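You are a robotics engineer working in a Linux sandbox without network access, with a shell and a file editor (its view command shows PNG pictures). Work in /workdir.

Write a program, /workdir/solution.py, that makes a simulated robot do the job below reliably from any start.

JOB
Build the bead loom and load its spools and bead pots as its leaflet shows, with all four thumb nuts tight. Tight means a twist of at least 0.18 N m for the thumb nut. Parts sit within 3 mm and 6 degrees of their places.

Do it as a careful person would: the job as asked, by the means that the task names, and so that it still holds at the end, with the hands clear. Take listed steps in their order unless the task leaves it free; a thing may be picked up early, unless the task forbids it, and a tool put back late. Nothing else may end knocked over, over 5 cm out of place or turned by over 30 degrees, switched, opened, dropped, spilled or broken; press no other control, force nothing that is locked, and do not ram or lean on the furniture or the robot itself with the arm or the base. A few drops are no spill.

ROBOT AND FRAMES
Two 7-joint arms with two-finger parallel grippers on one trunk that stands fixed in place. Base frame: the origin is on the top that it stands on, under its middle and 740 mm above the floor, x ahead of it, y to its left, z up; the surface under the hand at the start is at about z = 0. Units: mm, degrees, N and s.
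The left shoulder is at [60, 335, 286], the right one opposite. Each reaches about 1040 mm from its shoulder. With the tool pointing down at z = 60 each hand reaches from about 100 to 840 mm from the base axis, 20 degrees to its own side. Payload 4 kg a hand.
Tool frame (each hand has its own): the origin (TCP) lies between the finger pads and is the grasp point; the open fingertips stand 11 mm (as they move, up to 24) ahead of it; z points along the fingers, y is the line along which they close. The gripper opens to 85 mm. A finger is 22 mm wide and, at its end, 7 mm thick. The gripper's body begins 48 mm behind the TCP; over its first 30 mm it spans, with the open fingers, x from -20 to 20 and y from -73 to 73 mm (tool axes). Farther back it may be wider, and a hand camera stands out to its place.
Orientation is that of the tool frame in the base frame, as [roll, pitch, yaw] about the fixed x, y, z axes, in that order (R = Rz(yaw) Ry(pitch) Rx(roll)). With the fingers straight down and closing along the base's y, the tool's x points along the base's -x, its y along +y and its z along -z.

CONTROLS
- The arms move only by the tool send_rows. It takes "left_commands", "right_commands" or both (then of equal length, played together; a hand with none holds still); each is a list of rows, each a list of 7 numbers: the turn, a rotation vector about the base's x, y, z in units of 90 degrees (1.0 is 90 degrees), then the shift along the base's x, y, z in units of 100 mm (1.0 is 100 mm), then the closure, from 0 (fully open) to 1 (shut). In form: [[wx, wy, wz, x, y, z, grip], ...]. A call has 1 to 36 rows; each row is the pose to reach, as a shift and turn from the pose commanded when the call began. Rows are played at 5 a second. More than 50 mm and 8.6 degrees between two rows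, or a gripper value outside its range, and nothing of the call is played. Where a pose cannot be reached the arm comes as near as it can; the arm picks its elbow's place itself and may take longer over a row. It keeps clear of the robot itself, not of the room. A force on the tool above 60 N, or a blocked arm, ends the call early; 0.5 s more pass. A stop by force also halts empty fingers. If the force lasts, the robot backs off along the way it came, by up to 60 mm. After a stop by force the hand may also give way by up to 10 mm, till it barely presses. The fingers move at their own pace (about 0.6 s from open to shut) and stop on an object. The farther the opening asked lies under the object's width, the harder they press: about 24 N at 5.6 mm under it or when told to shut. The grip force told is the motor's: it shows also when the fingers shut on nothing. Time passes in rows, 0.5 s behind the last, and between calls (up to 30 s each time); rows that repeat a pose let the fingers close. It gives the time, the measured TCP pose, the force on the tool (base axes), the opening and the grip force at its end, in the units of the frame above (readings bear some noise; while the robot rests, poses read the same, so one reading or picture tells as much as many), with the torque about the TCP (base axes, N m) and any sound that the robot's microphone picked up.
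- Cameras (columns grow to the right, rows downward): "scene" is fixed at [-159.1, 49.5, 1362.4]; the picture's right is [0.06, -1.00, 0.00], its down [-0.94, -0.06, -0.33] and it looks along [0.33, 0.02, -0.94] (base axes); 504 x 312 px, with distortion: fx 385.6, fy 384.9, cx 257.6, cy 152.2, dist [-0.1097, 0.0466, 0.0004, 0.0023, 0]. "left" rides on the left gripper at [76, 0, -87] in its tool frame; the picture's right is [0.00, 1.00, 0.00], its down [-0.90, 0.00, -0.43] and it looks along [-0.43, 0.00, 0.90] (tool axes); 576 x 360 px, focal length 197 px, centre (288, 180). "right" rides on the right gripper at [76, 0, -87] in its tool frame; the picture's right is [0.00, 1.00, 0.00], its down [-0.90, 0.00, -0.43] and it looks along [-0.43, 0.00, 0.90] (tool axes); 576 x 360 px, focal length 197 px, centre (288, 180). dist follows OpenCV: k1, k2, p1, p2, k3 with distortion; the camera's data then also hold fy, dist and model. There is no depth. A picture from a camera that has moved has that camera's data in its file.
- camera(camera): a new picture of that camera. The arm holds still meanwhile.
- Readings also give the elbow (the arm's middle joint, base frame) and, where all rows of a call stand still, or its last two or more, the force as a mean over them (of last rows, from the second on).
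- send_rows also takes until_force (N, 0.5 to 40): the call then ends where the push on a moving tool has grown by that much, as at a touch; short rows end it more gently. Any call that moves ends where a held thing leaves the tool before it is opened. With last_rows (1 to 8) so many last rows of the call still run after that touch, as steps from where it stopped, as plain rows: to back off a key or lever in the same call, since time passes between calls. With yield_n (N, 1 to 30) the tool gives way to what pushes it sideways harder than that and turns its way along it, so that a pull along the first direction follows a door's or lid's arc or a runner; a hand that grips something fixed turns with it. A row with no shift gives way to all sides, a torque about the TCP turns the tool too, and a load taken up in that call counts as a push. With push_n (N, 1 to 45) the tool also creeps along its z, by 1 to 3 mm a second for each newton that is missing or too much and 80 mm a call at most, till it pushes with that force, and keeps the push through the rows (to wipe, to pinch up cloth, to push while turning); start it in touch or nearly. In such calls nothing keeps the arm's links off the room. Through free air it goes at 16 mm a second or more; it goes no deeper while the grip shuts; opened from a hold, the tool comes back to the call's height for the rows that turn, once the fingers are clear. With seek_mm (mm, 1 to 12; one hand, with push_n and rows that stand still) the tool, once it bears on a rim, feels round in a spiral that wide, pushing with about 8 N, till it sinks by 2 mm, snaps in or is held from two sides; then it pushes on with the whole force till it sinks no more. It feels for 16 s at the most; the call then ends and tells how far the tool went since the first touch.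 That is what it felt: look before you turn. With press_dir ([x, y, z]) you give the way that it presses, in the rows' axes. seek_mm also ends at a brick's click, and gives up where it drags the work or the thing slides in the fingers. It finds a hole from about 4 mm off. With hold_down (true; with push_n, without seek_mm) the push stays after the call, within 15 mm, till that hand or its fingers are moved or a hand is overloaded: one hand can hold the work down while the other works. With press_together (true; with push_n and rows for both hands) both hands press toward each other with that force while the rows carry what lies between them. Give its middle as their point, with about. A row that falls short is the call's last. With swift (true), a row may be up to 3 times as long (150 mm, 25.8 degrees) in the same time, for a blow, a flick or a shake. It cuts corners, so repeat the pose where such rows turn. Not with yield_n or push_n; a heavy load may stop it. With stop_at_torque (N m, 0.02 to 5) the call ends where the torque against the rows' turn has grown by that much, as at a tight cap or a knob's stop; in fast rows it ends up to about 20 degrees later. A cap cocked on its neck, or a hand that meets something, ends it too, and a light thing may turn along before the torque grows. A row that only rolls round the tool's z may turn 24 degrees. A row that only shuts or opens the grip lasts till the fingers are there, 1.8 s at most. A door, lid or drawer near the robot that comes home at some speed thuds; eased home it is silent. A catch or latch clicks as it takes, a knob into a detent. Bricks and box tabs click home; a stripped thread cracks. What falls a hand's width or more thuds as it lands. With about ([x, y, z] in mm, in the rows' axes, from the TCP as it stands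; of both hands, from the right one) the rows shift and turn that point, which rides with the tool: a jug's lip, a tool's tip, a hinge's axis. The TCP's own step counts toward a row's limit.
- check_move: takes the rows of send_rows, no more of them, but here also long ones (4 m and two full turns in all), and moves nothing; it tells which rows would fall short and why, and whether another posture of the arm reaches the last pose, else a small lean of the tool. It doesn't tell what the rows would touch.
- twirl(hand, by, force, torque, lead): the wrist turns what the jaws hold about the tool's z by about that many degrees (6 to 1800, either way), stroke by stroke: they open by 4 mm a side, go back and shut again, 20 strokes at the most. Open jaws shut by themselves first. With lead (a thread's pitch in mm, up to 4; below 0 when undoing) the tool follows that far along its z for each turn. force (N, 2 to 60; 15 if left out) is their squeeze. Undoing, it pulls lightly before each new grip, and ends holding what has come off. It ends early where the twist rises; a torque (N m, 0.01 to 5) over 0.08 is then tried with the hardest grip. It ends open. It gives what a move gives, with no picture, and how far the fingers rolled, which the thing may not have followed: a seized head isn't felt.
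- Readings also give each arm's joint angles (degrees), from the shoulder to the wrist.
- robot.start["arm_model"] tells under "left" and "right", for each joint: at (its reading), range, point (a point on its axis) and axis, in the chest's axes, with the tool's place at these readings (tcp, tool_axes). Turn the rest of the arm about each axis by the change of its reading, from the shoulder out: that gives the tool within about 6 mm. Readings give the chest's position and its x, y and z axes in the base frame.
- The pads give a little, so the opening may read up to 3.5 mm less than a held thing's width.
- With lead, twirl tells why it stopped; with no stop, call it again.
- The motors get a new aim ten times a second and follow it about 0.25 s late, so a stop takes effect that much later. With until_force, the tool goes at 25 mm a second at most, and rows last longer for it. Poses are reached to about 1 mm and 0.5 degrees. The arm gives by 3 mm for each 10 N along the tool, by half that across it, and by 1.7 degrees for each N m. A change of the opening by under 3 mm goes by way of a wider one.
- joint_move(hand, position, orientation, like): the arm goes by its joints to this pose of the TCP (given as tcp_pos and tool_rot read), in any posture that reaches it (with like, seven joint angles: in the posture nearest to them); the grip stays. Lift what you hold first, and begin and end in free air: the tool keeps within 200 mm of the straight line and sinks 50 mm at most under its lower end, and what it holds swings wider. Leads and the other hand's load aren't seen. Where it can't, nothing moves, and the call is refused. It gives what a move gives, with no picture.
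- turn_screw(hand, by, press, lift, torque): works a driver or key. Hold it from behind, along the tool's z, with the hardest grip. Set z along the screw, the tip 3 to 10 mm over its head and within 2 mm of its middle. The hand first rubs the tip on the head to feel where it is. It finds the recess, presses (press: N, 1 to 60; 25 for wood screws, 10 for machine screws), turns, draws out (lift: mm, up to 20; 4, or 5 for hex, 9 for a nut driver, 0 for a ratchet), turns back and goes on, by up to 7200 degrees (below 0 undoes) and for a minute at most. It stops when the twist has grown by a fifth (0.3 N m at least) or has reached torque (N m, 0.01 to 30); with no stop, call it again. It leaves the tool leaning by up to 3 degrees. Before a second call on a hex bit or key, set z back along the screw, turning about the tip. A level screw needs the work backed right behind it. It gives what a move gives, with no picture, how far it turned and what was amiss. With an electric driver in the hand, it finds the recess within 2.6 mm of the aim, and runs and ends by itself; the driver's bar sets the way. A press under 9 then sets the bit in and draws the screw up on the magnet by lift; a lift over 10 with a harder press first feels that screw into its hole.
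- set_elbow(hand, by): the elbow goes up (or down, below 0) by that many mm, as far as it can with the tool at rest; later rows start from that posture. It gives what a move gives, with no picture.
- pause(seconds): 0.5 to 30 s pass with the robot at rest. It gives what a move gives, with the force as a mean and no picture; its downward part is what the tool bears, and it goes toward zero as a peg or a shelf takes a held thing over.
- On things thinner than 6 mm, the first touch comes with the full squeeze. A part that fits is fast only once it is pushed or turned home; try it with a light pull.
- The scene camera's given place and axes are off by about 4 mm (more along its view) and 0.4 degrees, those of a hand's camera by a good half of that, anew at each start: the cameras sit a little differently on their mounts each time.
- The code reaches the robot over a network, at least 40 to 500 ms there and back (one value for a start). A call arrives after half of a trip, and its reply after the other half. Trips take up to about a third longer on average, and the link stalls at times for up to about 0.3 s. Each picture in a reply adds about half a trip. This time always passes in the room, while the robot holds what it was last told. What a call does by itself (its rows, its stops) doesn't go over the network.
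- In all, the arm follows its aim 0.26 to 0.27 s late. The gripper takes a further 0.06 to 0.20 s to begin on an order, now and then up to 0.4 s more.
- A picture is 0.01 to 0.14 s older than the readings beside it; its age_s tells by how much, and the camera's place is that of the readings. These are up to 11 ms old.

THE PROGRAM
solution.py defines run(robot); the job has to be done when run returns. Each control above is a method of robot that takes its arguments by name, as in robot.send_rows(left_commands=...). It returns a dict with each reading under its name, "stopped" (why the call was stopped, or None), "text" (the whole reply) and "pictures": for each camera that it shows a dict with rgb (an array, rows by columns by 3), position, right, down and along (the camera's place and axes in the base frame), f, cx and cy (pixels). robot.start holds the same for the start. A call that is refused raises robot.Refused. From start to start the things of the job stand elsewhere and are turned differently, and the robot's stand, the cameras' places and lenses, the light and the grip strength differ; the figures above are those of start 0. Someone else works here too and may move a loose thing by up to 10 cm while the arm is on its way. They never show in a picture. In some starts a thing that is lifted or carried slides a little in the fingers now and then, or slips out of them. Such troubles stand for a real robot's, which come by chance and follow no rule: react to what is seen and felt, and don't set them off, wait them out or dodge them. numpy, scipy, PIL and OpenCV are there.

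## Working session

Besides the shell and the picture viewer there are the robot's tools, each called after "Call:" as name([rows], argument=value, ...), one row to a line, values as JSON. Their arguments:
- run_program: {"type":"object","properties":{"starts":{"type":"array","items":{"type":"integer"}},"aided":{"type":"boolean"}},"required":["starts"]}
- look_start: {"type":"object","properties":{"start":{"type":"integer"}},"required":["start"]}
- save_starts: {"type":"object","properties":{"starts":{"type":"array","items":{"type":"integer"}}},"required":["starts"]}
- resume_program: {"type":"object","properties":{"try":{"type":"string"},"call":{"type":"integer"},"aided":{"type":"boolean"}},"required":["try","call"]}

Start 0 reads:
clock: 0.0
left_tcp_pos: [408.7, 210.8, 325.6]
left_tool_rot: [-180.0, 0.0, -180.0]
left_wrist_force: [0.1, 0.1, -0.4]
left_wrist_torque: [0.0, -0.01, 0.01]
left_finger_gap: 85.6
left_grasp_force: 0.0
left_joint angles: [-0.3, 9.6, -22.6, 93.3, 3.8, 77.8, 157.2]
left_elbow: [126.1, 335.0, 698.8]
right_tcp_pos: [447.3, -107.2, 307.1]
right_tool_rot: [180.0, 0.0, 180.0]
right_wrist_force: [-0.3, -0.1, 0.1]
right_wrist_torque: [-0.01, 0.01, 0.0]
right_finger_gap: 85.4
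right_grasp_force: 0.0
right_joint angles: [8.9, 22.3, -31.1, 82.0, 11.6, 78.9, 139.7]
right_elbow: [216.8, -312.5, 675.0]
chest position: [-0.1, -0.2, 285.8]
chest axes: [[1.0, 0.0, 0.0], [0.0, 1.0, 0.0], [0.0, 0.0, 1.0]]
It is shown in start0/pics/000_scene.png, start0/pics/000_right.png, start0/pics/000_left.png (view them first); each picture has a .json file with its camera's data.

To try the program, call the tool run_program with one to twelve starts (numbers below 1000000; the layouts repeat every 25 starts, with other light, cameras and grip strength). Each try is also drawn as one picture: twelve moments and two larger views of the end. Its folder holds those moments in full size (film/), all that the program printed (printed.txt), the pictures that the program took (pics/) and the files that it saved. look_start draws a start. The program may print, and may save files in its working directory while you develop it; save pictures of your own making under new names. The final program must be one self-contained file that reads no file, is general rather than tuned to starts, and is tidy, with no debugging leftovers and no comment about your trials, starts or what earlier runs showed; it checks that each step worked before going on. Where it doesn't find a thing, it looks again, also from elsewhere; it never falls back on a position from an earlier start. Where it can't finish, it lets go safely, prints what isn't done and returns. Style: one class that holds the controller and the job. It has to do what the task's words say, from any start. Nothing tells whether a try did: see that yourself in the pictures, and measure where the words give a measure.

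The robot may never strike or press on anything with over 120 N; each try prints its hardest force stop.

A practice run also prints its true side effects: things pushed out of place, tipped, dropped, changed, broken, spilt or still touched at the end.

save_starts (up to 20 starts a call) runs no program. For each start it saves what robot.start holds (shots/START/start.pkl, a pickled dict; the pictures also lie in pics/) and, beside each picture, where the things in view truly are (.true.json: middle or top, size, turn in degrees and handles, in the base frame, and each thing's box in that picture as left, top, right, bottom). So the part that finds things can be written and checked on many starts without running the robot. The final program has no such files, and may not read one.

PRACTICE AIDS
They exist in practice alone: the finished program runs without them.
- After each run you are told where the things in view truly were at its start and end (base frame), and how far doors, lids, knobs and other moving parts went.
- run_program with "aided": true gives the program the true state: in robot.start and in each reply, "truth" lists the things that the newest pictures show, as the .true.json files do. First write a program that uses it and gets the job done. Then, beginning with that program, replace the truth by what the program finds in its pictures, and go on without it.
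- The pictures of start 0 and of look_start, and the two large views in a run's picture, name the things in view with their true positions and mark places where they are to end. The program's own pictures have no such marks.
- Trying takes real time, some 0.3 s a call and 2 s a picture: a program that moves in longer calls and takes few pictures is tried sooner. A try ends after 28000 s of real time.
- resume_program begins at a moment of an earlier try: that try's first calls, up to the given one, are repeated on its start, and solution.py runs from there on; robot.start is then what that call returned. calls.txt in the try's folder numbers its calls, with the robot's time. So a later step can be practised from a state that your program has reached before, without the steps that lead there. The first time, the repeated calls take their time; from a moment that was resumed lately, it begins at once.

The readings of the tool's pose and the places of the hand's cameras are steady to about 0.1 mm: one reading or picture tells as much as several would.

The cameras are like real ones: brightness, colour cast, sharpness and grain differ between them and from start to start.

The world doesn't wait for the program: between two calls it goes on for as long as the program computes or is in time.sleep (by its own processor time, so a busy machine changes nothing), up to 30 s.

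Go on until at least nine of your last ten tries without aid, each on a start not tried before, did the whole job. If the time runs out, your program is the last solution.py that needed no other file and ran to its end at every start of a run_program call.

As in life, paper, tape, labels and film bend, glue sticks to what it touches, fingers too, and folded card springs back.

```bash
cd /workdir; ls -laR . | head -50; cat start0/pics/*.json; nproc; free -g; python3 -c "import cv2, scipy, numpy; print(cv2.__version__, scipy.__version__, numpy.__version__)"
```

```text
.:
total 16
drwxr-xr-x  4 agent agent 4096 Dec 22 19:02 .
drwxr-xr-x 22 root  root  4096 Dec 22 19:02 ..
drwxr-xr-x  2 agent agent 4096 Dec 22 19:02 pics
drwxr-xr-x  3 agent agent 4096 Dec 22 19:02 start0

./pics:
total 8
drwxr-xr-x 2 agent agent 4096 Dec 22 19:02 .
drwxr-xr-x 4 agent agent 4096 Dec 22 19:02 ..

./start0:
total 12
drwxr-xr-x 3 agent agent 4096 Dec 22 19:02 .
drwxr-xr-x 4 agent agent 4096 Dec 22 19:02 ..
drwxr-xr-x 2 agent agent 4096 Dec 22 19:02 pics

./start0/pics:
total 804
drwxr-xr-x 2 agent agent   4096 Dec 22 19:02 .
drwxr-xr-x 3 agent agent   4096 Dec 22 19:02 ..
-rw-r--r-- 1 agent agent    192 Jan  1  1970 000_left.json
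-rw-r--r-- 1 agent agent 270202 Jan  1  1970 000_left.png
-rw-r--r-- 1 agent agent    192 Jan  1  1970 000_right.json
-rw-r--r-- 1 agent agent 294881 Jan  1  1970 000_right.png
-rw-r--r-- 1 agent agent    271 Jan  1  1970 000_scene.json
-rw-r--r-- 1 agent agent 234552 Jan  1  1970 000_scene.png
{"position": [332.5, 211.5, 412.8], "right": [0.0003, 1.0, 0.0011], "down": [0.9037, -0.0007, 0.4281], "along": [0.4281, 0.0009, -0.9037], "f": 196.6, "cx": 288.0, "cy": 180.0, "age_s": 0.107}{"position": [371.3, -107.3, 394.2], "right": [0.0001, 1.0, 0.0012], "down": [0.9034, -0.0007, 0.4287], "along": [0.4287, 0.001, -0.9034], "f": 196.6, "cx": 288.0, "cy": 180.0, "age_s": 0.116}{"position": [-159.1, 49.5, 1362.4], "right": [0.0626, -0.998, 0.0], "down": [-0.9411, -0.059, -0.333], "along": [0.3323, 0.0208, -0.9429], "f": 385.6, "cx": 257.6, "cy": 152.2, "fy": 384.9, "dist": [-0.1097, 0.0466, 0.0004, 0.0023, 0], "model": "radial", "age_s": 0.117}2
               total        used        free      shared  buff/cache   available
Mem:               3           0           3           0           0           3
Swap:              0           0           0
4.12.0 1.16.1 2.3.5
```

View /workdir/start0/pics/000_scene.png

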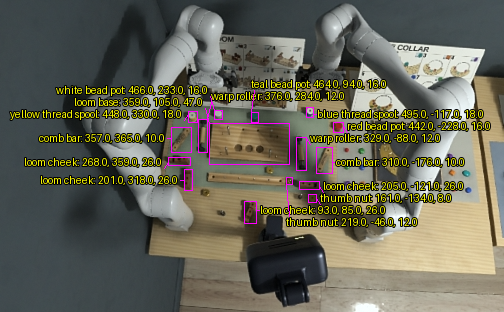

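View /workdir/start0/pics/000_right.png

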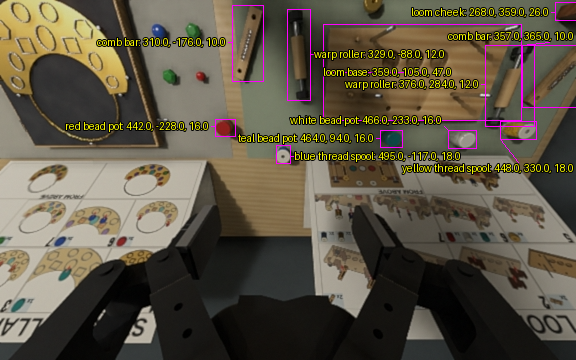

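View /workdir/start0/pics/000_left.png

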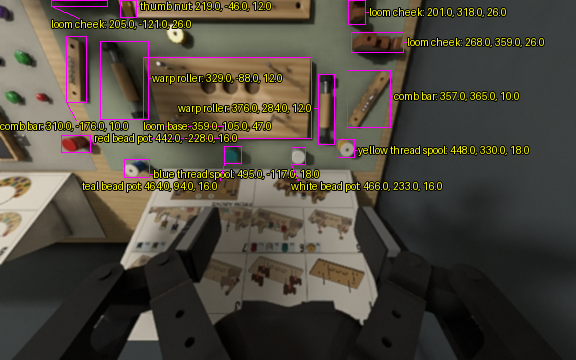

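Call:
save_starts(starts=[0,1,2,3,4,5,6,7,8,9,10,11])

```text
shots/0: start.pkl, pics/000_scene.true.json, pics/000_right.true.json, pics/000_left.true.json
shots/1: start.pkl, pics/000_scene.true.json, pics/000_right.true.json, pics/000_left.true.json
shots/2: start.pkl, pics/000_scene.true.json, pics/000_right.true.json, pics/000_left.true.json
shots/3: start.pkl, pics/000_scene.true.json, pics/000_right.true.json, pics/000_left.true.json
shots/4: start.pkl, pics/000_scene.true.json, pics/000_right.true.json, pics/000_left.true.json
shots/5: start.pkl, pics/000_scene.true.json, pics/000_right.true.json, pics/000_left.true.json
shots/6: start.pkl, pics/000_scene.true.json, pics/000_right.true.json, pics/000_left.true.json
shots/7: start.pkl, pics/000_scene.true.json, pics/000_right.true.json, pics/000_left.true.json
shots/8: start.pkl, pics/000_scene.true.json, pics/000_right.true.json, pics/000_left.true.json
shots/9: start.pkl, pics/000_scene.true.json, pics/000_right.true.json, pics/000_left.true.json
shots/10: start.pkl, pics/000_scene.true.json, pics/000_right.true.json, pics/000_left.true.json
shots/11: start.pkl, pics/000_scene.true.json, pics/000_right.true.json, pics/000_left.true.json
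```

```bash
cd /workdir; ls -R shots/0; cat shots/0/pics/000_scene.true.json; echo; python3 -c "
import pickle
s=pickle.load(open('shots/0/start.pkl','rb'))
for k,v in s.items():
    if k=='pictures':
        for c,p in v.items(): print(c,{a:(b if a!='rgb' else b.shape) for a,b in p.items()})
    else: print(k,v)
"
```

```text
shots/0:
pics
start.pkl

shots/0/pics:
000_left.json
000_left.png
000_left.true.json
000_right.json
000_right.png
000_right.true.json
000_scene.json
000_scene.png
000_scene.true.json
{"time_s": 0.0, "things": [{"name": "loom base", "centre": [359.0, 105.0, 47.0], "size": [290.0, 140.0, 94.0], "yaw": -90.0, "tilt": 0, "foot_top_z": [0.0, 94.0], "box": [209, 123, 289, 164]}, {"name": "loom cheek", "centre": [268.0, 359.0, 26.0], "size": [71.0, 16.0, 52.0], "yaw": 88.0, "tilt": 0, "foot_top_z": [0.0, 52.0], "box": [168, 157, 190, 165]}, {"name": "loom cheek", "centre": [201.0, 318.0, 26.0], "size": [71.0, 16.0, 52.0], "yaw": 4.0, "tilt": 0, "foot_top_z": [0.0, 52.0], "box": [184, 169, 192, 190]}, {"name": "loom cheek", "centre": [93.0, 85.0, 26.0], "size": [71.0, 16.0, 52.0], "yaw": 160.0, "tilt": 0, "foot_top_z": [0.0, 52.0], "box": [244, 201, 256, 223]}, {"name": "loom cheek", "centre": [205.0, -121.0, 26.0], "size": [71.0, 16.0, 52.0], "yaw": -86.0, "tilt": 0, "foot_top_z": [0.0, 52.0], "box": [299, 181, 319, 189]}, {"name": "warp roller", "centre": [376.0, 284.0, 12.0], "size": [24.0, 126.0, 24.0], "yaw": -87.0, "tilt": 0, "foot_top_z": [0.0, 24.0], "box": [198, 119, 207, 152]}, {"name": "comb bar", "centre": [357.0, 365.0, 10.0], "size": [20.0, 104.0, 19.0], "yaw": 62.0, "tilt": 0, "foot_top_z": [0.0, 19.0], "box": [171, 127, 191, 152]}, {"name": "warp roller", "centre": [329.0, -88.0, 12.0], "size": [24.0, 126.0, 24.0], "yaw": -83.0, "tilt": 0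, "foot_top_z": [0.0, 24.0], "box": [296, 137, 306, 170]}, {"name": "comb bar", "centre": [310.0, -176.0, 10.0], "size": [20.0, 104.0, 19.0], "yaw": -112.0, "tilt": 0, "foot_top_z": [0.0, 19.0], "box": [316, 147, 332, 173]}, {"name": "blue thread spool", "centre": [495.0, -117.0, 18.0], "size": [27.0, 27.0, 36.0], "yaw": -113.0, "tilt": 0, "foot_top_z": [0.0, 36.0], "box": [306, 107, 313, 117]}, {"name": "yellow thread spool", "centre": [448.0, 330.0, 18.0], "size": [27.0, 27.0, 36.0], "yaw": 166.0, "tilt": 0, "foot_top_z": [0.0, 36.0], "box": [188, 111, 197, 122]}, {"name": "red bead pot", "centre": [442.0, -228.0, 16.0], "size": [28.0, 28.0, 31.0], "yaw": -131.0, "tilt": 0, "foot_top_z": [0.0, 31.0], "box": [333, 122, 343, 132]}, {"name": "white bead pot", "centre": [466.0, 233.0, 16.0], "size": [28.0, 28.0, 31.0], "yaw": -120.0, "tilt": 0, "foot_top_z": [0.0, 31.0], "box": [214, 110, 222, 119]}, {"name": "teal bead pot", "centre": [464.0, 94.0, 16.0], "size": [28.0, 28.0, 31.0], "yaw": 86.0, "tilt": 0, "foot_top_z": [0.0, 31.0], "box": [251, 112, 258, 122]}, {"name": "thumb nut", "centre": [219.0, -46.0, 12.0], "size": [26.0, 26.0, 16.0], "yaw": 137.0, "tilt": 61, "foot_top_z": [-7.0, 30.0], "box": [286, 177, 292, 184]}, {"name": "thumb nut", "centre": [161.0, -134.0, 8.0], "size": [26.0, 26.0, 16.0], "yaw": -142.0, "tilt": 0, "foot_top_z": [0.0, 16.0], "box": [308, 194, 316, 202]}]}
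stopped None
text clock: 0.0
left_tcp_pos: [408.7, 210.8, 325.6]
left_tool_rot: [-180.0, 0.0, -180.0]
left_wrist_force: [0.1, 0.1, -0.4]
left_wrist_torque: [0.0, -0.01, 0.01]
left_finger_gap: 85.6
left_grasp_force: 0.0
left_joint angles: [-0.3, 9.6, -22.6, 93.3, 3.8, 77.8, 157.2]
left_elbow: [126.1, 335.0, 698.8]
right_tcp_pos: [447.3, -107.2, 307.1]
right_tool_rot: [180.0, 0.0, 180.0]
right_wrist_force: [-0.3, -0.1, 0.1]
right_wrist_torque: [-0.01, 0.01, 0.0]
right_finger_gap: 85.4
right_grasp_force: 0.0
right_joint angles: [8.9, 22.3, -31.1, 82.0, 11.6, 78.9, 139.7]
right_elbow: [216.8, -312.5, 675.0]
chest position: [-0.1, -0.2, 285.8]
chest axes: [[1.0, 0.0, 0.0], [0.0, 1.0, 0.0], [0.0, 0.0, 1.0]]
clock 0.0
left_tcp_pos [408.7, 210.8, 325.6]
left_tool_rot [-180.0, 0.0, -180.0]
left_wrist_force [0.1, 0.1, -0.4]
left_wrist_torque [0.0, -0.01, 0.01]
left_finger_gap 85.6
left_grasp_force 0.0
left_joint angles [-0.3, 9.6, -22.6, 93.3, 3.8, 77.8, 157.2]
left_elbow [126.1, 335.0, 698.8]
right_tcp_pos [447.3, -107.2, 307.1]
right_tool_rot [180.0, 0.0, 180.0]
right_wrist_force [-0.3, -0.1, 0.1]
right_wrist_torque [-0.01, 0.01, 0.0]
right_finger_gap 85.4
right_grasp_force 0.0
right_joint angles [8.9, 22.3, -31.1, 82.0, 11.6, 78.9, 139.7]
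right_elbow [216.8, -312.5, 675.0]
chest position [-0.1, -0.2, 285.8]
chest axes [[1.0, 0.0, 0.0], [0.0, 1.0, 0.0], [0.0, 0.0, 1.0]]
scene {'position': array([-159.1,   49.5, 1362.4]), 'right': array([ 0.0626, -0.998 ,  0.    ]), 'down': array([-0.9411, -0.059 , -0.333 ]), 'along': array([ 0.3323,  0.0208, -0.9429]), 'f': 385.6, 'cx': 257.6, 'cy': 152.2, 'fy': 384.9, 'dist': array([-0.1097,  0.0466,  0.0004,  0.0023,  0.    ]), 'model': 'radial', 'age_s': 0.117, 'rgb': (312, 504, 3)}
right {'position': array([ 371.3, -107.3,  394.2]), 'right': array([1.0e-04, 1.0e+00, 1.2e-03]), 'down': array([ 9.034e-01, -7.000e-04,  4.287e-01]), 'along': array([ 0.4287,  0.001 , -0.9034]), 'f': 196.6, 'cx': 288.0, 'cy': 180.0, 'age_s': 0.116, 'rgb': (360, 576, 3)}
left {'position': array([332.5, 211.5, 412.8]), 'right': array([3.0e-04, 1.0e+00, 1.1e-03]), 'down': array([ 9.037e-01, -7.000e-04,  4.281e-01]), 'along': array([ 4.281e-01,  9.000e-04, -9.037e-01]), 'f': 196.6, 'cx': 288.0, 'cy': 180.0, 'age_s': 0.107, 'rgb': (360, 576, 3)}
arm_model {'left': {'at': [-0.26, 9.62, -22.57, 93.32, 3.76, 77.81, 157.19], 'range': [[-175.0, 175.0], [-126.0, 126.0], [-175.0, 175.0], [2.0, 145.0], [-175.0, 175.0], [-117.0, 117.0], [-175.0, 175.0]], 'point': [[60.0, 330.0, -128.3], [60.0, 335.4, 0.0], [95.1, 341.9, 207.5], [127.9, 336.2, 415.3], [313.3, 251.3, 371.7], [408.7, 211.0, 349.3], [408.6, 210.8, 181.9]], 'axis': [[0.0, 0.0, -1.0], [-0.0046, 1.0, 0.0], [0.1672, 0.0008, 0.9859], [0.3742, 0.9251, -0.0642], [0.901, -0.3791, -0.2111], [0.3878, 0.9218, -0.0001], [-0.0001, -0.0001, -1.0]], 'slides': [False, False, False, False, False, False, False], 'tcp': [408.6, 210.8, 39.8], 'tool_axes': [[-1.0, 0.0001, 0.0001], [0.0001, 1.0, -0.0001], [-0.0001, -0.0001, -1.0]]}, 'right': {'at': [8.86, 22.33, -31.14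, 81.96, 11.56, 78.87, 139.68], 'range': [[-175.0, 175.0], [-126.0, 126.0], [-175.0, 175.0], [2.0, 145.0], [-175.0, 175.0], [-117.0, 117.0], [-175.0, 175.0]], 'point': [[60.0, -330.0, -128.3], [60.8, -335.3, 0.0], [140.8, -329.3, 194.6], [215.9, -312.1, 390.5], [368.0, -174.8, 351.6], [447.2, -107.4, 331.2], [447.1, -107.3, 163.7]], 'axis': [[0.0, 0.0, 1.0], [-0.154, 0.9881, 0.0], [-0.3755, -0.0585, -0.925], [-0.6044, 0.772, 0.1965], [-0.7482, -0.6348, 0.1927], [-0.647, 0.7625, -0.0001], [-0.0003, -0.0002, 1.0]], 'slides': [False, False, False, False, False, False, False], 'tcp': [447.2, -107.3, 21.7], 'tool_axes': [[-1.0, 0.0001, -0.0003], [0.0001, 1.0, 0.0002], [0.0003, 0.0002, -1.0]]}}
```

```bash
cd /workdir; mkdir -p v; python3 -c "
import cv2, numpy as np
ims=[]
for s in range(12):
    im=cv2.imread(f'shots/{s}/pics/000_scene.png')
    ims.append(im)
g=np.vstack([np.hstack(ims[i*3:i*3+3]) for i in range(4)])
cv2.imwrite('v/scenes.png',g)
im=cv2.imread('shots/0/pics/000_scene.png')
cv2.imwrite('v/s0.png',cv2.resize(im[20:260,130:480],None,fx=4,fy=4,interpolation=cv2.INTER_CUBIC))
im=cv2.imread('shots/0/pics/000_left.png')
cv2.imwrite('v/l0.png',cv2.resize(im[::-1,::-1],None,fx=2.5,fy=2.5,interpolation=cv2.INTER_CUBIC))
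"
```

```text
(no output)
```

View /workdir/v/scenes.png

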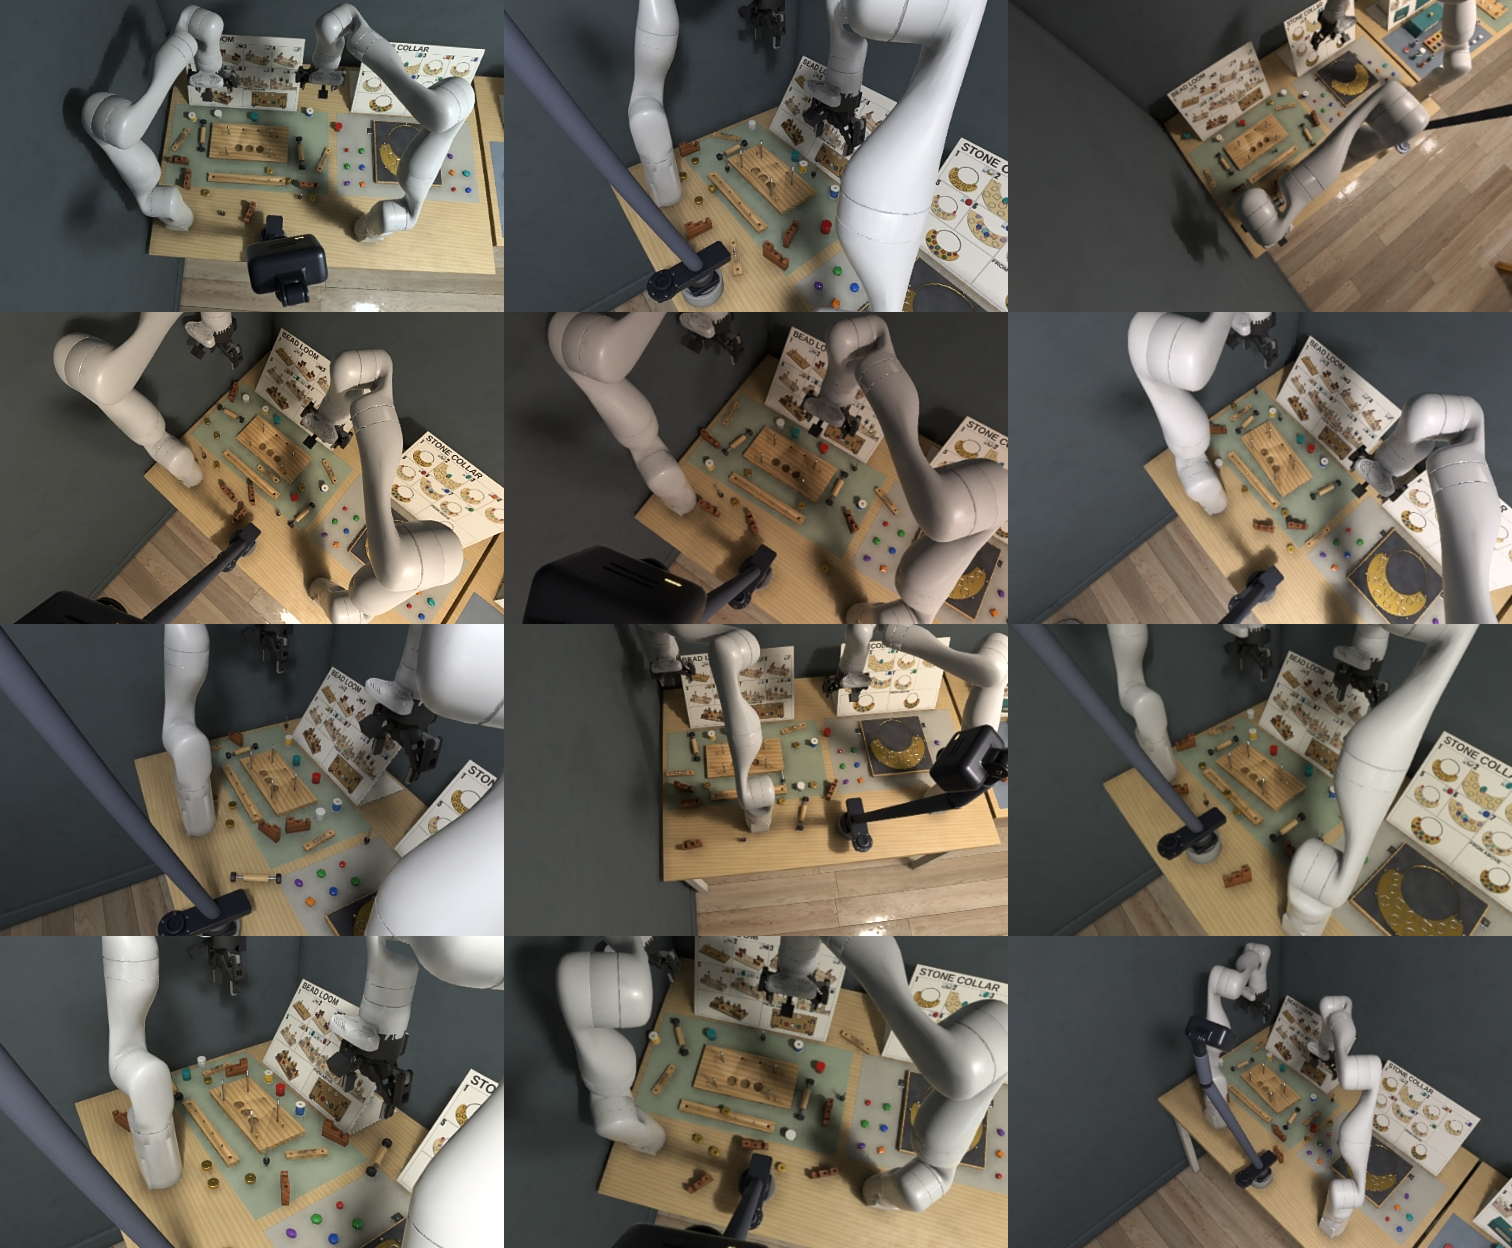

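View /workdir/v/s0.png

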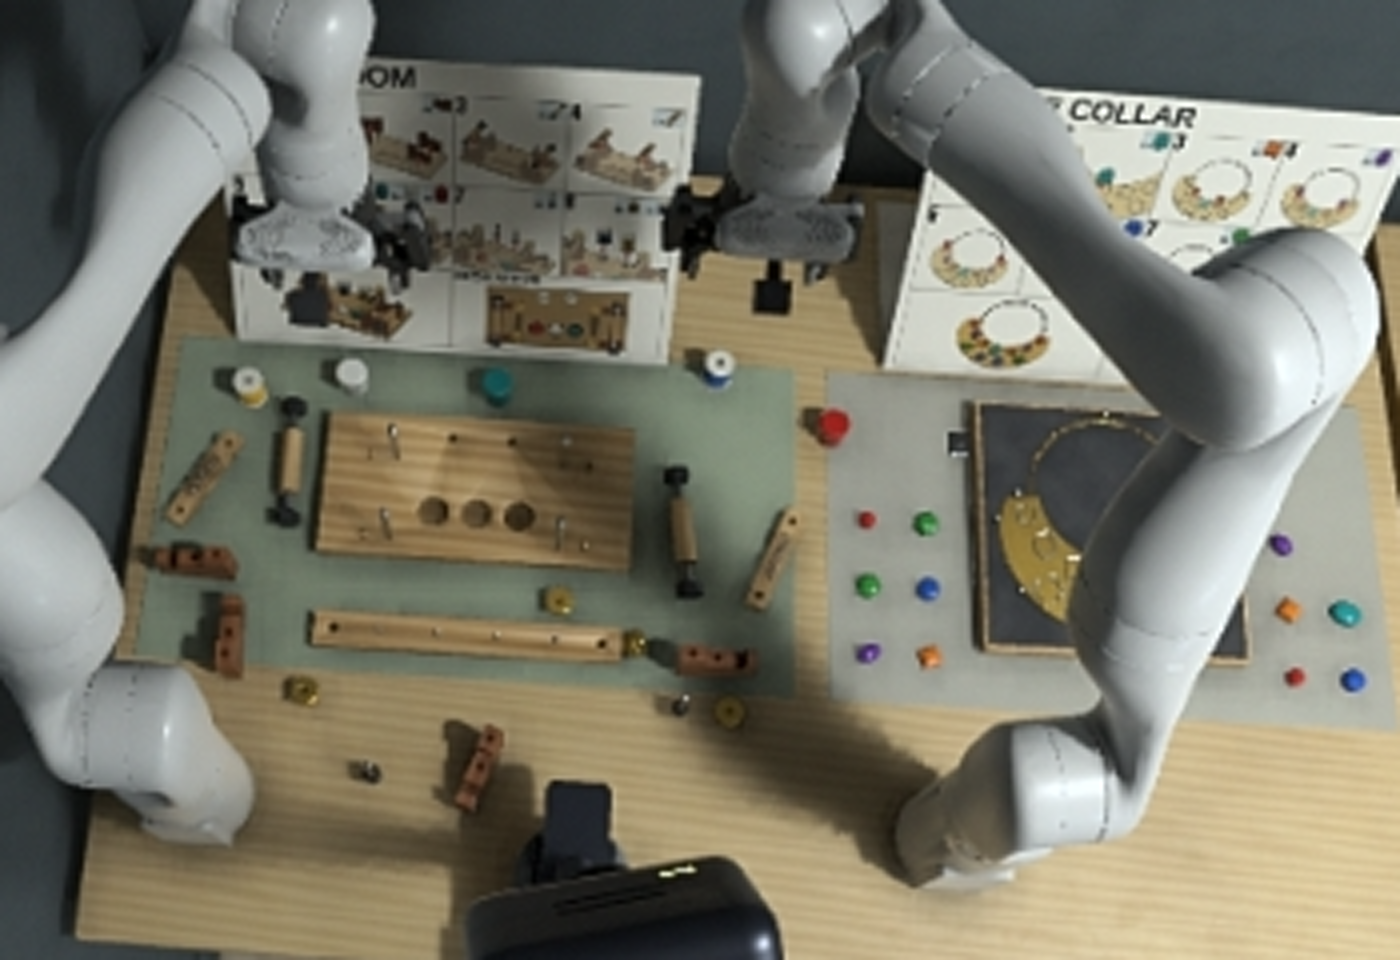

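View /workdir/v/l0.png

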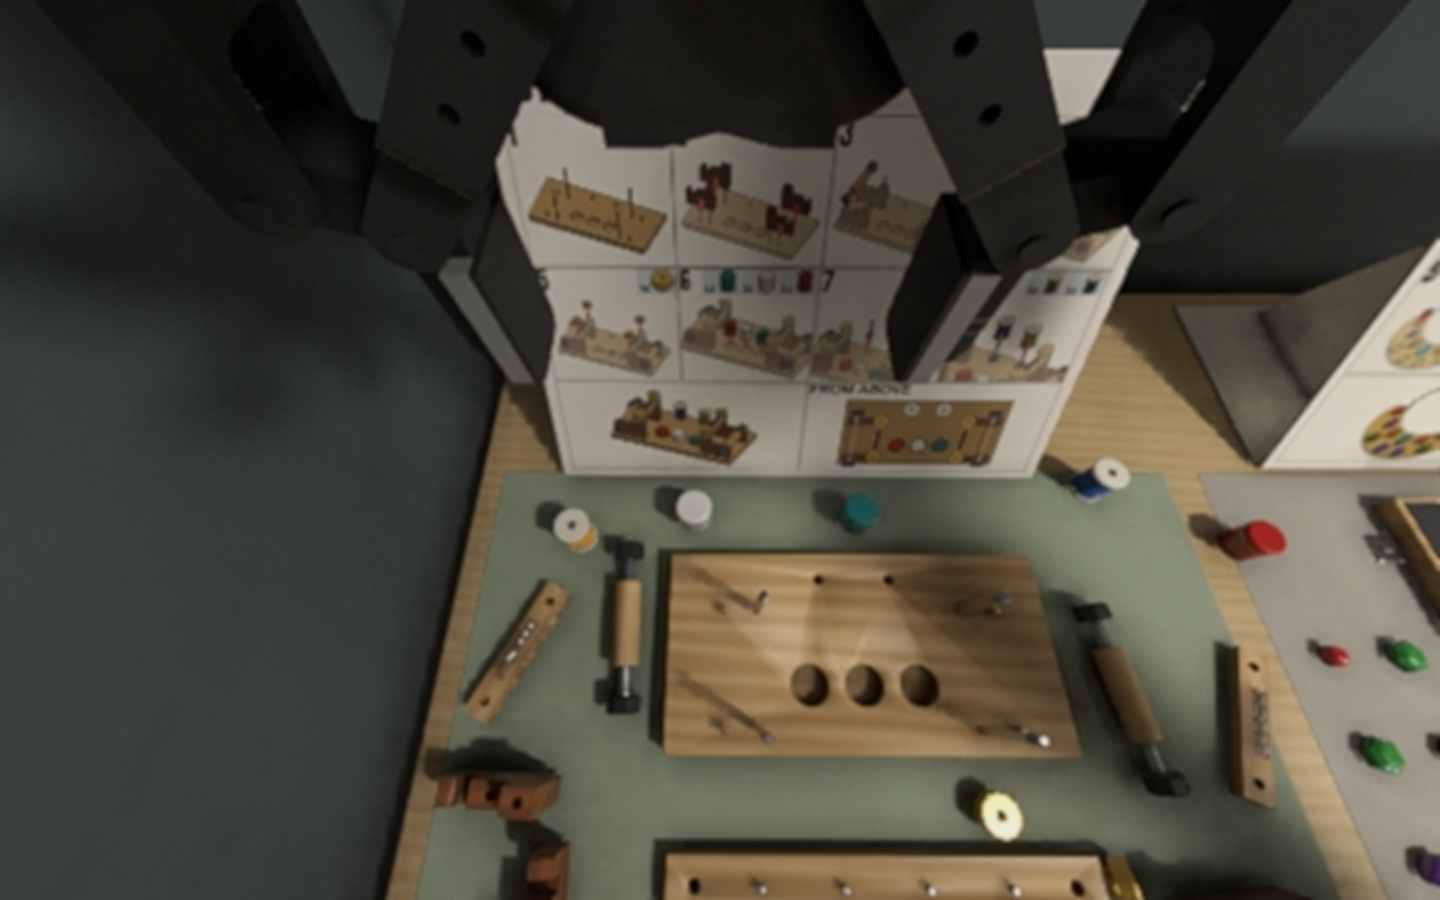

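Call:
save_starts(starts=[12,13,14,15,16,17,18,19,20,21,22,23,24,25,26,27])

```text
shots/12: start.pkl, pics/000_scene.true.json, pics/000_right.true.json, pics/000_left.true.json
shots/13: start.pkl, pics/000_scene.true.json, pics/000_right.true.json, pics/000_left.true.json
shots/14: start.pkl, pics/000_scene.true.json, pics/000_right.true.json, pics/000_left.true.json
shots/15: start.pkl, pics/000_scene.true.json, pics/000_right.true.json, pics/000_left.true.json
shots/16: start.pkl, pics/000_scene.true.json, pics/000_right.true.json, pics/000_left.true.json
shots/17: start.pkl, pics/000_scene.true.json, pics/000_right.true.json, pics/000_left.true.json
shots/18: start.pkl, pics/000_scene.true.json, pics/000_right.true.json, pics/000_left.true.json
shots/19: start.pkl, pics/000_scene.true.json, pics/000_right.true.json, pics/000_left.true.json
shots/20: start.pkl, pics/000_scene.true.json, pics/000_right.true.json, pics/000_left.true.json
shots/21: start.pkl, pics/000_scene.true.json, pics/000_right.true.json, pics/000_left.true.json
shots/22: start.pkl, pics/000_scene.true.json, pics/000_right.true.json, pics/000_left.true.json
shots/23: start.pkl, pics/000_scene.true.json, pics/000_right.true.json, pics/000_left.true.json
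shots/24: start.pkl, pics/000_scene.true.json, pics/000_right.true.json, pics/000_left.true.json
shots/25: start.pkl, pics/000_scene.true.json, pics/000_right.true.json, pics/000_left.true.json
shots/26: start.pkl, pics/000_scene.true.json, pics/000_right.true.json, pics/000_left.true.json
shots/27: start.pkl, pics/000_scene.true.json, pics/000_right.true.json, pics/000_left.true.json
```

```bash
cd /workdir; python3 -c "
import json,pickle
for s in range(12):
    st=pickle.load(open(f'shots/{s}/start.pkl','rb'))
    print('---',s,st['left_tcp_pos'],st['left_tool_rot'],st['right_tcp_pos'],st['right_tool_rot'],st['chest position'],st['pictures']['scene']['position'],st['pictures']['left']['f'],st['pictures']['left']['rgb'].shape, st['pictures']['left'].get('dist'), st['pictures']['scene']['rgb'].shape)
    seen={}
    for c in ['scene','left','right']:
        for t in json.load(open(f'shots/{s}/pics/000_{c}.true.json'))['things']:
            seen[(t['name'],tuple(t['centre']))]=t
    for k,t in sorted(seen.items()):
        print('  ',t['name'],t['centre'],t['size'],t['yaw'],t['tilt'],[ (a,b) for a,b in t.items() if a not in ('name','centre','size','yaw','tilt','foot_top_z','box')])
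" | head -150
```

```text
--- 0 [408.7, 210.8, 325.6] [-180.0, 0.0, -180.0] [447.3, -107.2, 307.1] [180.0, 0.0, 180.0] [-0.1, -0.2, 285.8] [-159.1   49.5 1362.4] 196.6 (360, 576, 3) None (312, 504, 3)
   blue thread spool [495.0, -117.0, 18.0] [27.0, 27.0, 36.0] -113.0 0 []
   comb bar [310.0, -176.0, 10.0] [20.0, 104.0, 19.0] -112.0 0 []
   comb bar [357.0, 365.0, 10.0] [20.0, 104.0, 19.0] 62.0 0 []
   loom base [359.0, 105.0, 47.0] [290.0, 140.0, 94.0] -90.0 0 []
   loom cheek [93.0, 85.0, 26.0] [71.0, 16.0, 52.0] 160.0 0 []
   loom cheek [201.0, 318.0, 26.0] [71.0, 16.0, 52.0] 4.0 0 []
   loom cheek [205.0, -121.0, 26.0] [71.0, 16.0, 52.0] -86.0 0 []
   loom cheek [268.0, 359.0, 26.0] [71.0, 16.0, 52.0] 88.0 0 []
   red bead pot [442.0, -228.0, 16.0] [28.0, 28.0, 31.0] -131.0 0 []
   teal bead pot [464.0, 94.0, 16.0] [28.0, 28.0, 31.0] 86.0 0 []
   thumb nut [161.0, -134.0, 8.0] [26.0, 26.0, 16.0] -142.0 0 []
   thumb nut [219.0, -46.0, 12.0] [26.0, 26.0, 16.0] 137.0 61 []
   warp roller [329.0, -88.0, 12.0] [24.0, 126.0, 24.0] -83.0 0 []
   warp roller [376.0, 284.0, 12.0] [24.0, 126.0, 24.0] -87.0 0 []
   white bead pot [466.0, 233.0, 16.0] [28.0, 28.0, 31.0] -120.0 0 []
   yellow thread spool [448.0, 330.0, 18.0] [27.0, 27.0, 36.0] 166.0 0 []
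--- 1 [487.8, 393.7, 369.7] [-180.0, 0.0, 180.0] [376.2, -7.0, 275.4] [-180.0, 0.0, -180.0] [0.0, 0.0, 285.8] [-112.  -392.8  742.7] 196.6 (360, 576, 3) None (312, 504, 3)
   blue thread spool [468.0, 24.0, 18.0] [27.0, 27.0, 36.0] 75.0 0 []
   comb bar [109.0, 23.0, 10.0] [20.0, 104.0, 19.0] -25.0 0 []
   comb bar [361.0, 468.0, 10.0] [20.0, 104.0, 19.0] 38.0 0 []
   loom base [359.0, 205.0, 47.0] [290.0, 140.0, 94.0] -90.0 0 []
   loom cheek [73.0, 149.0, 26.0] [71.0, 16.0, 52.0] -2.0 0 []
   loom cheek [186.0, -46.0, 26.0] [71.0, 16.0, 52.0] -76.0 0 []
   loom cheek [212.0, 472.0, 26.0] [71.0, 16.0, 52.0] 0.0 0 []
   loom cheek [263.0, -13.0, 26.0] [71.0, 16.0, 52.0] 27.0 0 []
   red bead pot [356.0, -53.0, 16.0] [28.0, 28.0, 31.0] -178.0 0 []
   spool pin [264.0, 307.0, 31.0] [16.0, 16.0, 62.0] 76.0 0 []
   spool pin [473.0, 121.0, 31.0] [16.0, 16.0, 62.0] 56.0 0 []
   teal bead pot [485.0, 223.0, 16.0] [28.0, 28.0, 31.0] 9.0 0 []
   warp roller [332.0, 385.0, 12.0] [24.0, 126.0, 24.0] -84.0 0 []
   warp roller [451.0, -69.0, 12.0] [24.0, 126.0, 24.0] -33.0 0 []
   white bead pot [473.0, 462.0, 16.0] [28.0, 28.0, 31.0] -42.0 0 []
   yellow thread spool [467.0, 164.0, 18.0] [27.0, 27.0, 36.0] -171.0 0 []
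--- 2 [62.2, 677.3, 352.7] [180.0, 0.0, -180.0] [452.6, 81.7, 312.7] [-180.0, 0.0, -180.0] [-0.3, -0.3, 285.7] [  63.5  660.3 1107.5] 196.6 (360, 576, 3) None (312, 504, 3)
   blue thread spool [407.0, 162.0, 18.0] [27.0, 27.0, 36.0] 115.0 0 []
   comb bar [347.0, 785.0, 10.0] [20.0, 104.0, 19.0] 81.0 0 []
   comb bar [418.0, 278.0, 10.0] [20.0, 104.0, 19.0] -22.0 0 []
   loom base [359.0, 505.0, 47.0] [290.0, 140.0, 94.0] -90.0 0 []
   loom cheek [119.0, 572.0, 26.0] [71.0, 16.0, 52.0] 143.0 0 []
   loom cheek [119.0, 763.0, 26.0] [71.0, 16.0, 52.0] -175.0 0 []
   loom cheek [223.0, 706.0, 26.0] [71.0, 16.0, 52.0] 83.0 0 []
   loom cheek [275.0, 205.0, 26.0] [71.0, 16.0, 52.0] 166.0 0 []
   red bead pot [473.0, 505.0, 16.0] [28.0, 28.0, 31.0] -130.0 0 []
   spool pin [192.0, 786.0, 31.0] [16.0, 16.0, 62.0] -50.0 0 []
   spool pin [261.0, 458.0, 31.0] [16.0, 16.0, 62.0] -108.0 0 []
   teal bead pot [582.0, 761.0, 16.0] [28.0, 28.0, 31.0] 79.0 0 []
   warp roller [234.0, 285.0, 12.0] [24.0, 126.0, 24.0] -100.0 0 []
   warp roller [356.0, 691.0, 12.0] [24.0, 126.0, 24.0] -90.0 0 []
   white bead pot [481.0, 243.0, 16.0] [28.0, 28.0, 31.0] -56.0 0 []
   yellow thread spool [475.0, 640.0, 18.0] [27.0, 27.0, 36.0] 116.0 0 []
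--- 3 [373.2, 395.0, 373.7] [-180.0, 0.0, 180.0] [375.7, 22.3, 354.3] [180.0, 0.0, 180.0] [0.0, -0.1, 285.7] [  38.8  -34.3 1077.7] 196.6 (360, 576, 3) None (312, 504, 3)
   blue thread spool [359.0, -100.0, 18.0] [27.0, 27.0, 36.0] -48.0 0 []
   comb bar [264.0, 103.0, 10.0] [20.0, 104.0, 19.0] -178.0 0 []
   comb bar [433.0, -77.0, 10.0] [20.0, 104.0, 19.0] -25.0 0 []
   loom base [359.0, 155.0, 47.0] [290.0, 140.0, 94.0] -90.0 0 []
   loom cheek [64.0, 75.0, 26.0] [71.0, 16.0, 52.0] 177.0 0 []
   loom cheek [100.0, 162.0, 26.0] [71.0, 16.0, 52.0] -92.0 0 []
   loom cheek [156.0, 91.0, 26.0] [71.0, 16.0, 52.0] -134.0 0 []
   loom cheek [436.0, 444.0, 26.0] [71.0, 16.0, 52.0] -156.0 0 []
   red bead pot [256.0, -36.0, 16.0] [28.0, 28.0, 31.0] 117.0 0 []
   spool pin [168.0, -29.0, 31.0] [16.0, 16.0, 62.0] -74.0 0 []
   teal bead pot [462.0, 225.0, 16.0] [28.0, 28.0, 31.0] -60.0 0 []
   thumb nut [246.0, 366.0, 8.0] [26.0, 26.0, 16.0] -95.0 0 []
   warp roller [224.0, -99.0, 12.0] [24.0, 126.0, 24.0] -97.0 0 []
   warp roller [358.0, 391.0, 12.0] [24.0, 126.0, 24.0] 9.0 0 []
   white bead pot [451.0, 389.0, 16.0] [28.0, 28.0, 31.0] 177.0 0 []
   yellow thread spool [463.0, 290.0, 18.0] [27.0, 27.0, 36.0] -102.0 0 []
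--- 4 [395.3, 372.7, 361.5] [180.0, 0.0, 180.0] [374.8, 32.1, 322.9] [180.0, 0.0, -180.0] [-0.0, -0.0, 285.8] [ -66.   -65.7 1074.3] 196.6 (360, 576, 3) None (312, 504, 3)
   blue thread spool [362.0, -165.0, 18.0] [27.0, 27.0, 36.0] 167.0 0 []
   comb bar [414.0, 385.0, 10.0] [20.0, 104.0, 19.0] -84.0 0 []
   comb bar [427.0, -231.0, 10.0] [20.0, 104.0, 19.0] 158.0 0 []
   loom base [364.0, 107.0, 47.0] [290.0, 140.0, 94.0] -91.0 0 []
   loom cheek [83.0, 233.0, 26.0] [71.0, 16.0, 52.0] -85.0 0 []
   loom cheek [122.0, 95.0, 26.0] [71.0, 16.0, 52.0] 55.0 0 []
   loom cheek [284.0, 379.0, 26.0] [71.0, 16.0, 52.0] -94.0 0 []
   loom cheek [296.0, -161.0, 26.0] [71.0, 16.0, 52.0] 48.0 0 []
   red bead pot [471.0, 35.0, 16.0] [28.0, 28.0, 31.0] -75.0 0 []
   spool pin [142.0, 230.0, 31.0] [16.0, 16.0, 62.0] -168.0 0 []
   spool pin [464.0, -89.0, 31.0] [16.0, 16.0, 62.0] 101.0 0 []
   teal bead pot [469.0, 148.0, 16.0] [28.0, 28.0, 31.0] -94.0 0 []
   warp roller [331.0, 298.0, 12.0] [24.0, 126.0, 24.0] -103.0 0 []
   warp roller [372.0, -72.0, 12.0] [24.0, 126.0, 24.0] -88.0 0 []
   white bead pot [472.0, 213.0, 16.0] [28.0, 28.0, 31.0] -95.0 0 []
   yellow thread spool [207.0, 324.0, 18.0] [27.0, 27.0, 36.0] 53.0 0 []
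--- 5 [400.1, 482.8, 379.0] [180.0, 0.0, 180.0] [375.5, 21.7, 334.0] [180.0, 0.0, 180.0] [-0.0, 0.0, 285.7] [ 40.1  32.4 982.2] 196.6 (360, 576, 3) None (312, 504, 3)
   blue thread spool [463.0, 177.0, 18.0] [27.0, 27.0, 36.0] -53.0 0 []
   comb bar [255.0, -6.0, 10.0] [20.0, 104.0, 19.0] -95.0 0 []
   comb bar [365.0, 560.0, 10.0] [20.0, 104.0, 19.0] -90.0 0 []
   loom base [341.0, 316.0, 47.0] [290.0, 140.0, 94.0] -97.0 0 []
   loom cheek [130.0, 138.0, 26.0] [71.0, 16.0, 52.0] 127.0 0 []
   loom cheek [223.0, 67.0, 26.0] [71.0, 16.0, 52.0] -44.0 0 []
   loom cheek [240.0, 552.0, 26.0] [71.0, 16.0, 52.0] -40.0 0 []
   red bead pot [467.0, 251.0, 16.0] [28.0, 28.0, 31.0] -79.0 0 []
   spool pin [465.0, 428.0, 31.0] [16.0, 16.0, 62.0] -14.0 0 []
   spool pin [476.0, 594.0, 31.0] [16.0, 16.0, 62.0] 67.0 0 []
   teal bead pot [463.0, 308.0, 16.0] [28.0, 28.0, 31.0] 107.0 0 []
   thumb nut [168.0, 291.0, 8.0] [26.0, 26.0, 16.0] 8.0 0 []
   warp roller [356.0, 507.0, 12.0] [24.0, 126.0, 24.0] -80.0 0 []
   warp roller [396.0, 97.0, 12.0] [24.0, 126.0, 24.0] -102.0 0 []
   white bead pot [159.0, 434.0, 16.0] [28.0, 28.0, 31.0] 15.0 0 []
   yellow thread spool [460.0, 470.0, 18.0] [27.0, 27.0, 36.0] -89.0 0 []
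--- 6 [387.1, 531.9, 353.9] [180.0, 0.0, -180.0] [376.2, 4.2, 361.0] [-180.0, 0.0, -180.0] [-0.0, -0.0, 285.9] [ -49.2 -334.2  744.4] 196.6 (360, 576, 3) None (312, 504, 3)
   blue thread spool [454.0, 214.0, 18.0] [27.0, 27.0, 36.0] 51.0 0 []
   comb bar [189.0, 661.0, 10.0] [20.0, 104.0, 19.0] 94.0 0 []
   comb bar [341.0, 130.0, 10.0] [20.0, 104.0, 19.0] -81.0 0 []
   loom base [343.0, 404.0, 47.0] [290.0, 140.0, 94.0] -89.0 0 []
   loom cheek [226.0, 211.0, 26.0] [71.0, 16.0, 52.0] 110.0 0 []
   loom cheek [306.0, 671.0, 26.0] [71.0, 16.0, 52.0] 107.0 0 []
   loom cheek [308.0, 193.0, 26.0] [71.0, 16.0, 52.0] -12.0 0 []
   red bead pot [465.0, 349.0, 16.0] [28.0, 28.0, 31.0] -116.0 0 []
   spool pin [454.0, 68.0, 31.0] [16.0, 16.0, 62.0] 84.0 0 []
   spool pin [524.0, 672.0, 31.0] [16.0, 16.0, 62.0] 25.0 0 []
   teal bead pot [452.0, 459.0, 16.0] [28.0, 28.0, 31.0] -79.0 0 []
   thumb nut [171.0, 352.0, 8.0] [26.0, 26.0, 16.0] 80.0 0 []
   warp roller [132.0, 91.0, 12.0] [24.0, 126.0, 24.0] 63.0 0 []
   warp roller [302.0, 597.0, 12.0] [24.0, 126.0, 24.0] -84.0 0 []
   white bead pot [390.0, 206.0, 16.0] [28.0, 28.0, 31.0] -99.0 0 []
   yellow thread spool [483.0, 575.0, 18.0] [27.0, 27.0, 36.0] -67.0 0 []
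--- 7 [498.5, 569.2, 277.1] [-180.0, 0.0, -180.0] [375.8, 16.0, 285.8] [-180.0, 0.0, -180.0] [-0.1, 0.1, 285.8] [-342.4  354.1 1335.4] 196.6 (360, 576, 3) None (312, 504, 3)
   blue thread spool [344.0, 85.0, 18.0] [27.0, 27.0, 36.0] 17.0 0 []
   comb bar [273.0, 610.0, 10.0] [20.0, 104.0, 19.0] -3.0 0 []
   comb bar [423.0, 153.0, 10.0] [20.0, 104.0, 19.0] 14.0 0 []
   loom base [311.0, 360.0, 47.0] [290.0, 140.0, 94.0] -90.0 0 []
   loom cheek [-13.0, 573.0, 26.0] [71.0, 16.0, 52.0] 96.0 0 []
   loom cheek [140.0, 50.0, 26.0] [71.0, 16.0, 52.0] 149.0 0 []
   loom cheek [144.0, 566.0, 26.0] [71.0, 16.0, 52.0] -80.0 0 []
   loom cheek [208.0, 592.0, 26.0] [71.0, 16.0, 52.0] -108.0 0 []
   red bead pot [387.0, 25.0, 16.0] [28.0, 28.0, 31.0] 109.0 0 []
   spool pin [214.0, 223.0, 13.0] [16.0, 16.0, 62.0] 97.0 73 []
   teal bead pot [433.0, 415.0, 16.0] [28.0, 28.0, 31.0] -100.0 0 []
   thumb nut [120.0, 237.0, 8.0] [26.0, 26.0, 16.0] 144.0 0 []
   warp roller [65.0, 169.0, 12.0] [24.0, 126.0, 24.0] -109.0 0 []
   warp roller [380.0, 551.0, 12.0] [24.0, 126.0, 24.0] -81.0 0 []
   white bead pot [168.0, 163.0, 16.0] [28.0, 28.0, 31.0] 84.0 0 []
   yellow thread spool [418.0, 480.0, 18.0] [27.0, 27.0, 36.0] -157.0 0 []
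--- 8 [391.1, 241.2, 295.2] [180.0, 0.0, -180.0] [450.3, -93.2, 319.8] [180.0, 0.0, 180.0] [0.0, 0.0, 285.7] [-172.5 -455.5  790.3] 196.6 (360, 576, 3) None (312, 504, 3)
   blue thread spool [414.0, -112.0, 18.0] [27.0, 27.0, 36.0] 119.0 0 []
   comb bar [340.0, 383.0, 10.0] [20.0, 104.0, 19.0] -102.0 0 []
   comb bar [415.0, -197.0, 10.0] [20.0, 104.0, 19.0] -103.0 0 []
   loom base [294.0, 108.0, 47.0] [290.0, 140.0, 94.0] -87.0 0 []
   loom cheek [10.0, -141.0, 26.0] [71.0, 16.0, 52.0] 156.0 0 []
   loom cheek [48.0, 221.0, 26.0] [71.0, 16.0, 52.0] -31.0 0 []
   loom cheek [167.0, -183.0, 26.0] [71.0, 16.0, 52.0] 76.0 0 []
   loom cheek [186.0, 390.0, 26.0] [71.0, 16.0, 52.0] 166.0 0 []
   red bead pot [406.0, 157.0, 16.0] [28.0, 28.0, 31.0] 81.0 0 []
   spool pin [91.0, 117.0, 31.0] [16.0, 16.0, 62.0] -28.0 0 []
   spool pin [253.0, -204.0, 31.0] [16.0, 16.0, 62.0] -32.0 0 []
   teal bead pot [426.0, 6.0, 16.0] [28.0, 28.0, 31.0] -34.0 0 []
   warp roller [220.0, -108.0, 12.0] [24.0, 126.0, 24.0] -90.0 0 []
```

Call:
look_start(start=1)

```text
clock: 0.0
left_tcp_pos: [487.8, 393.7, 369.7]
left_tool_rot: [-180.0, 0.0, 180.0]
left_wrist_force: [0.0, -0.5, 0.2]
left_wrist_torque: [-0.01, 0.02, 0.0]
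left_finger_gap: 85.3
left_grasp_force: 0.1
left_joint angles: [15.0, 17.5, 34.1, 76.5, -9.7, 88.9, -162.0]
left_elbow: [186.2, 304.1, 686.5]
right_tcp_pos: [376.2, -7.0, 275.4]
right_tool_rot: [-180.0, 0.0, -180.0]
right_wrist_force: [0.3, 0.5, 0.7]
right_wrist_torque: [-0.03, -0.02, -0.01]
right_finger_gap: 85.5
right_grasp_force: 0.1
right_joint angles: [45.0, 21.2, -0.6, 86.1, 0.2, 72.7, 134.3]
right_elbow: [170.3, -225.5, 678.0]
chest position: [0.0, 0.0, 285.8]
chest axes: [[1.0, 0.0, 0.0], [0.0, 1.0, 0.0], [0.0, 0.0, 1.0]]
pictures: runs/003_start1/pics/000_scene.png, runs/003_start1/pics/000_right.png, runs/003_start1/pics/000_left.png
```

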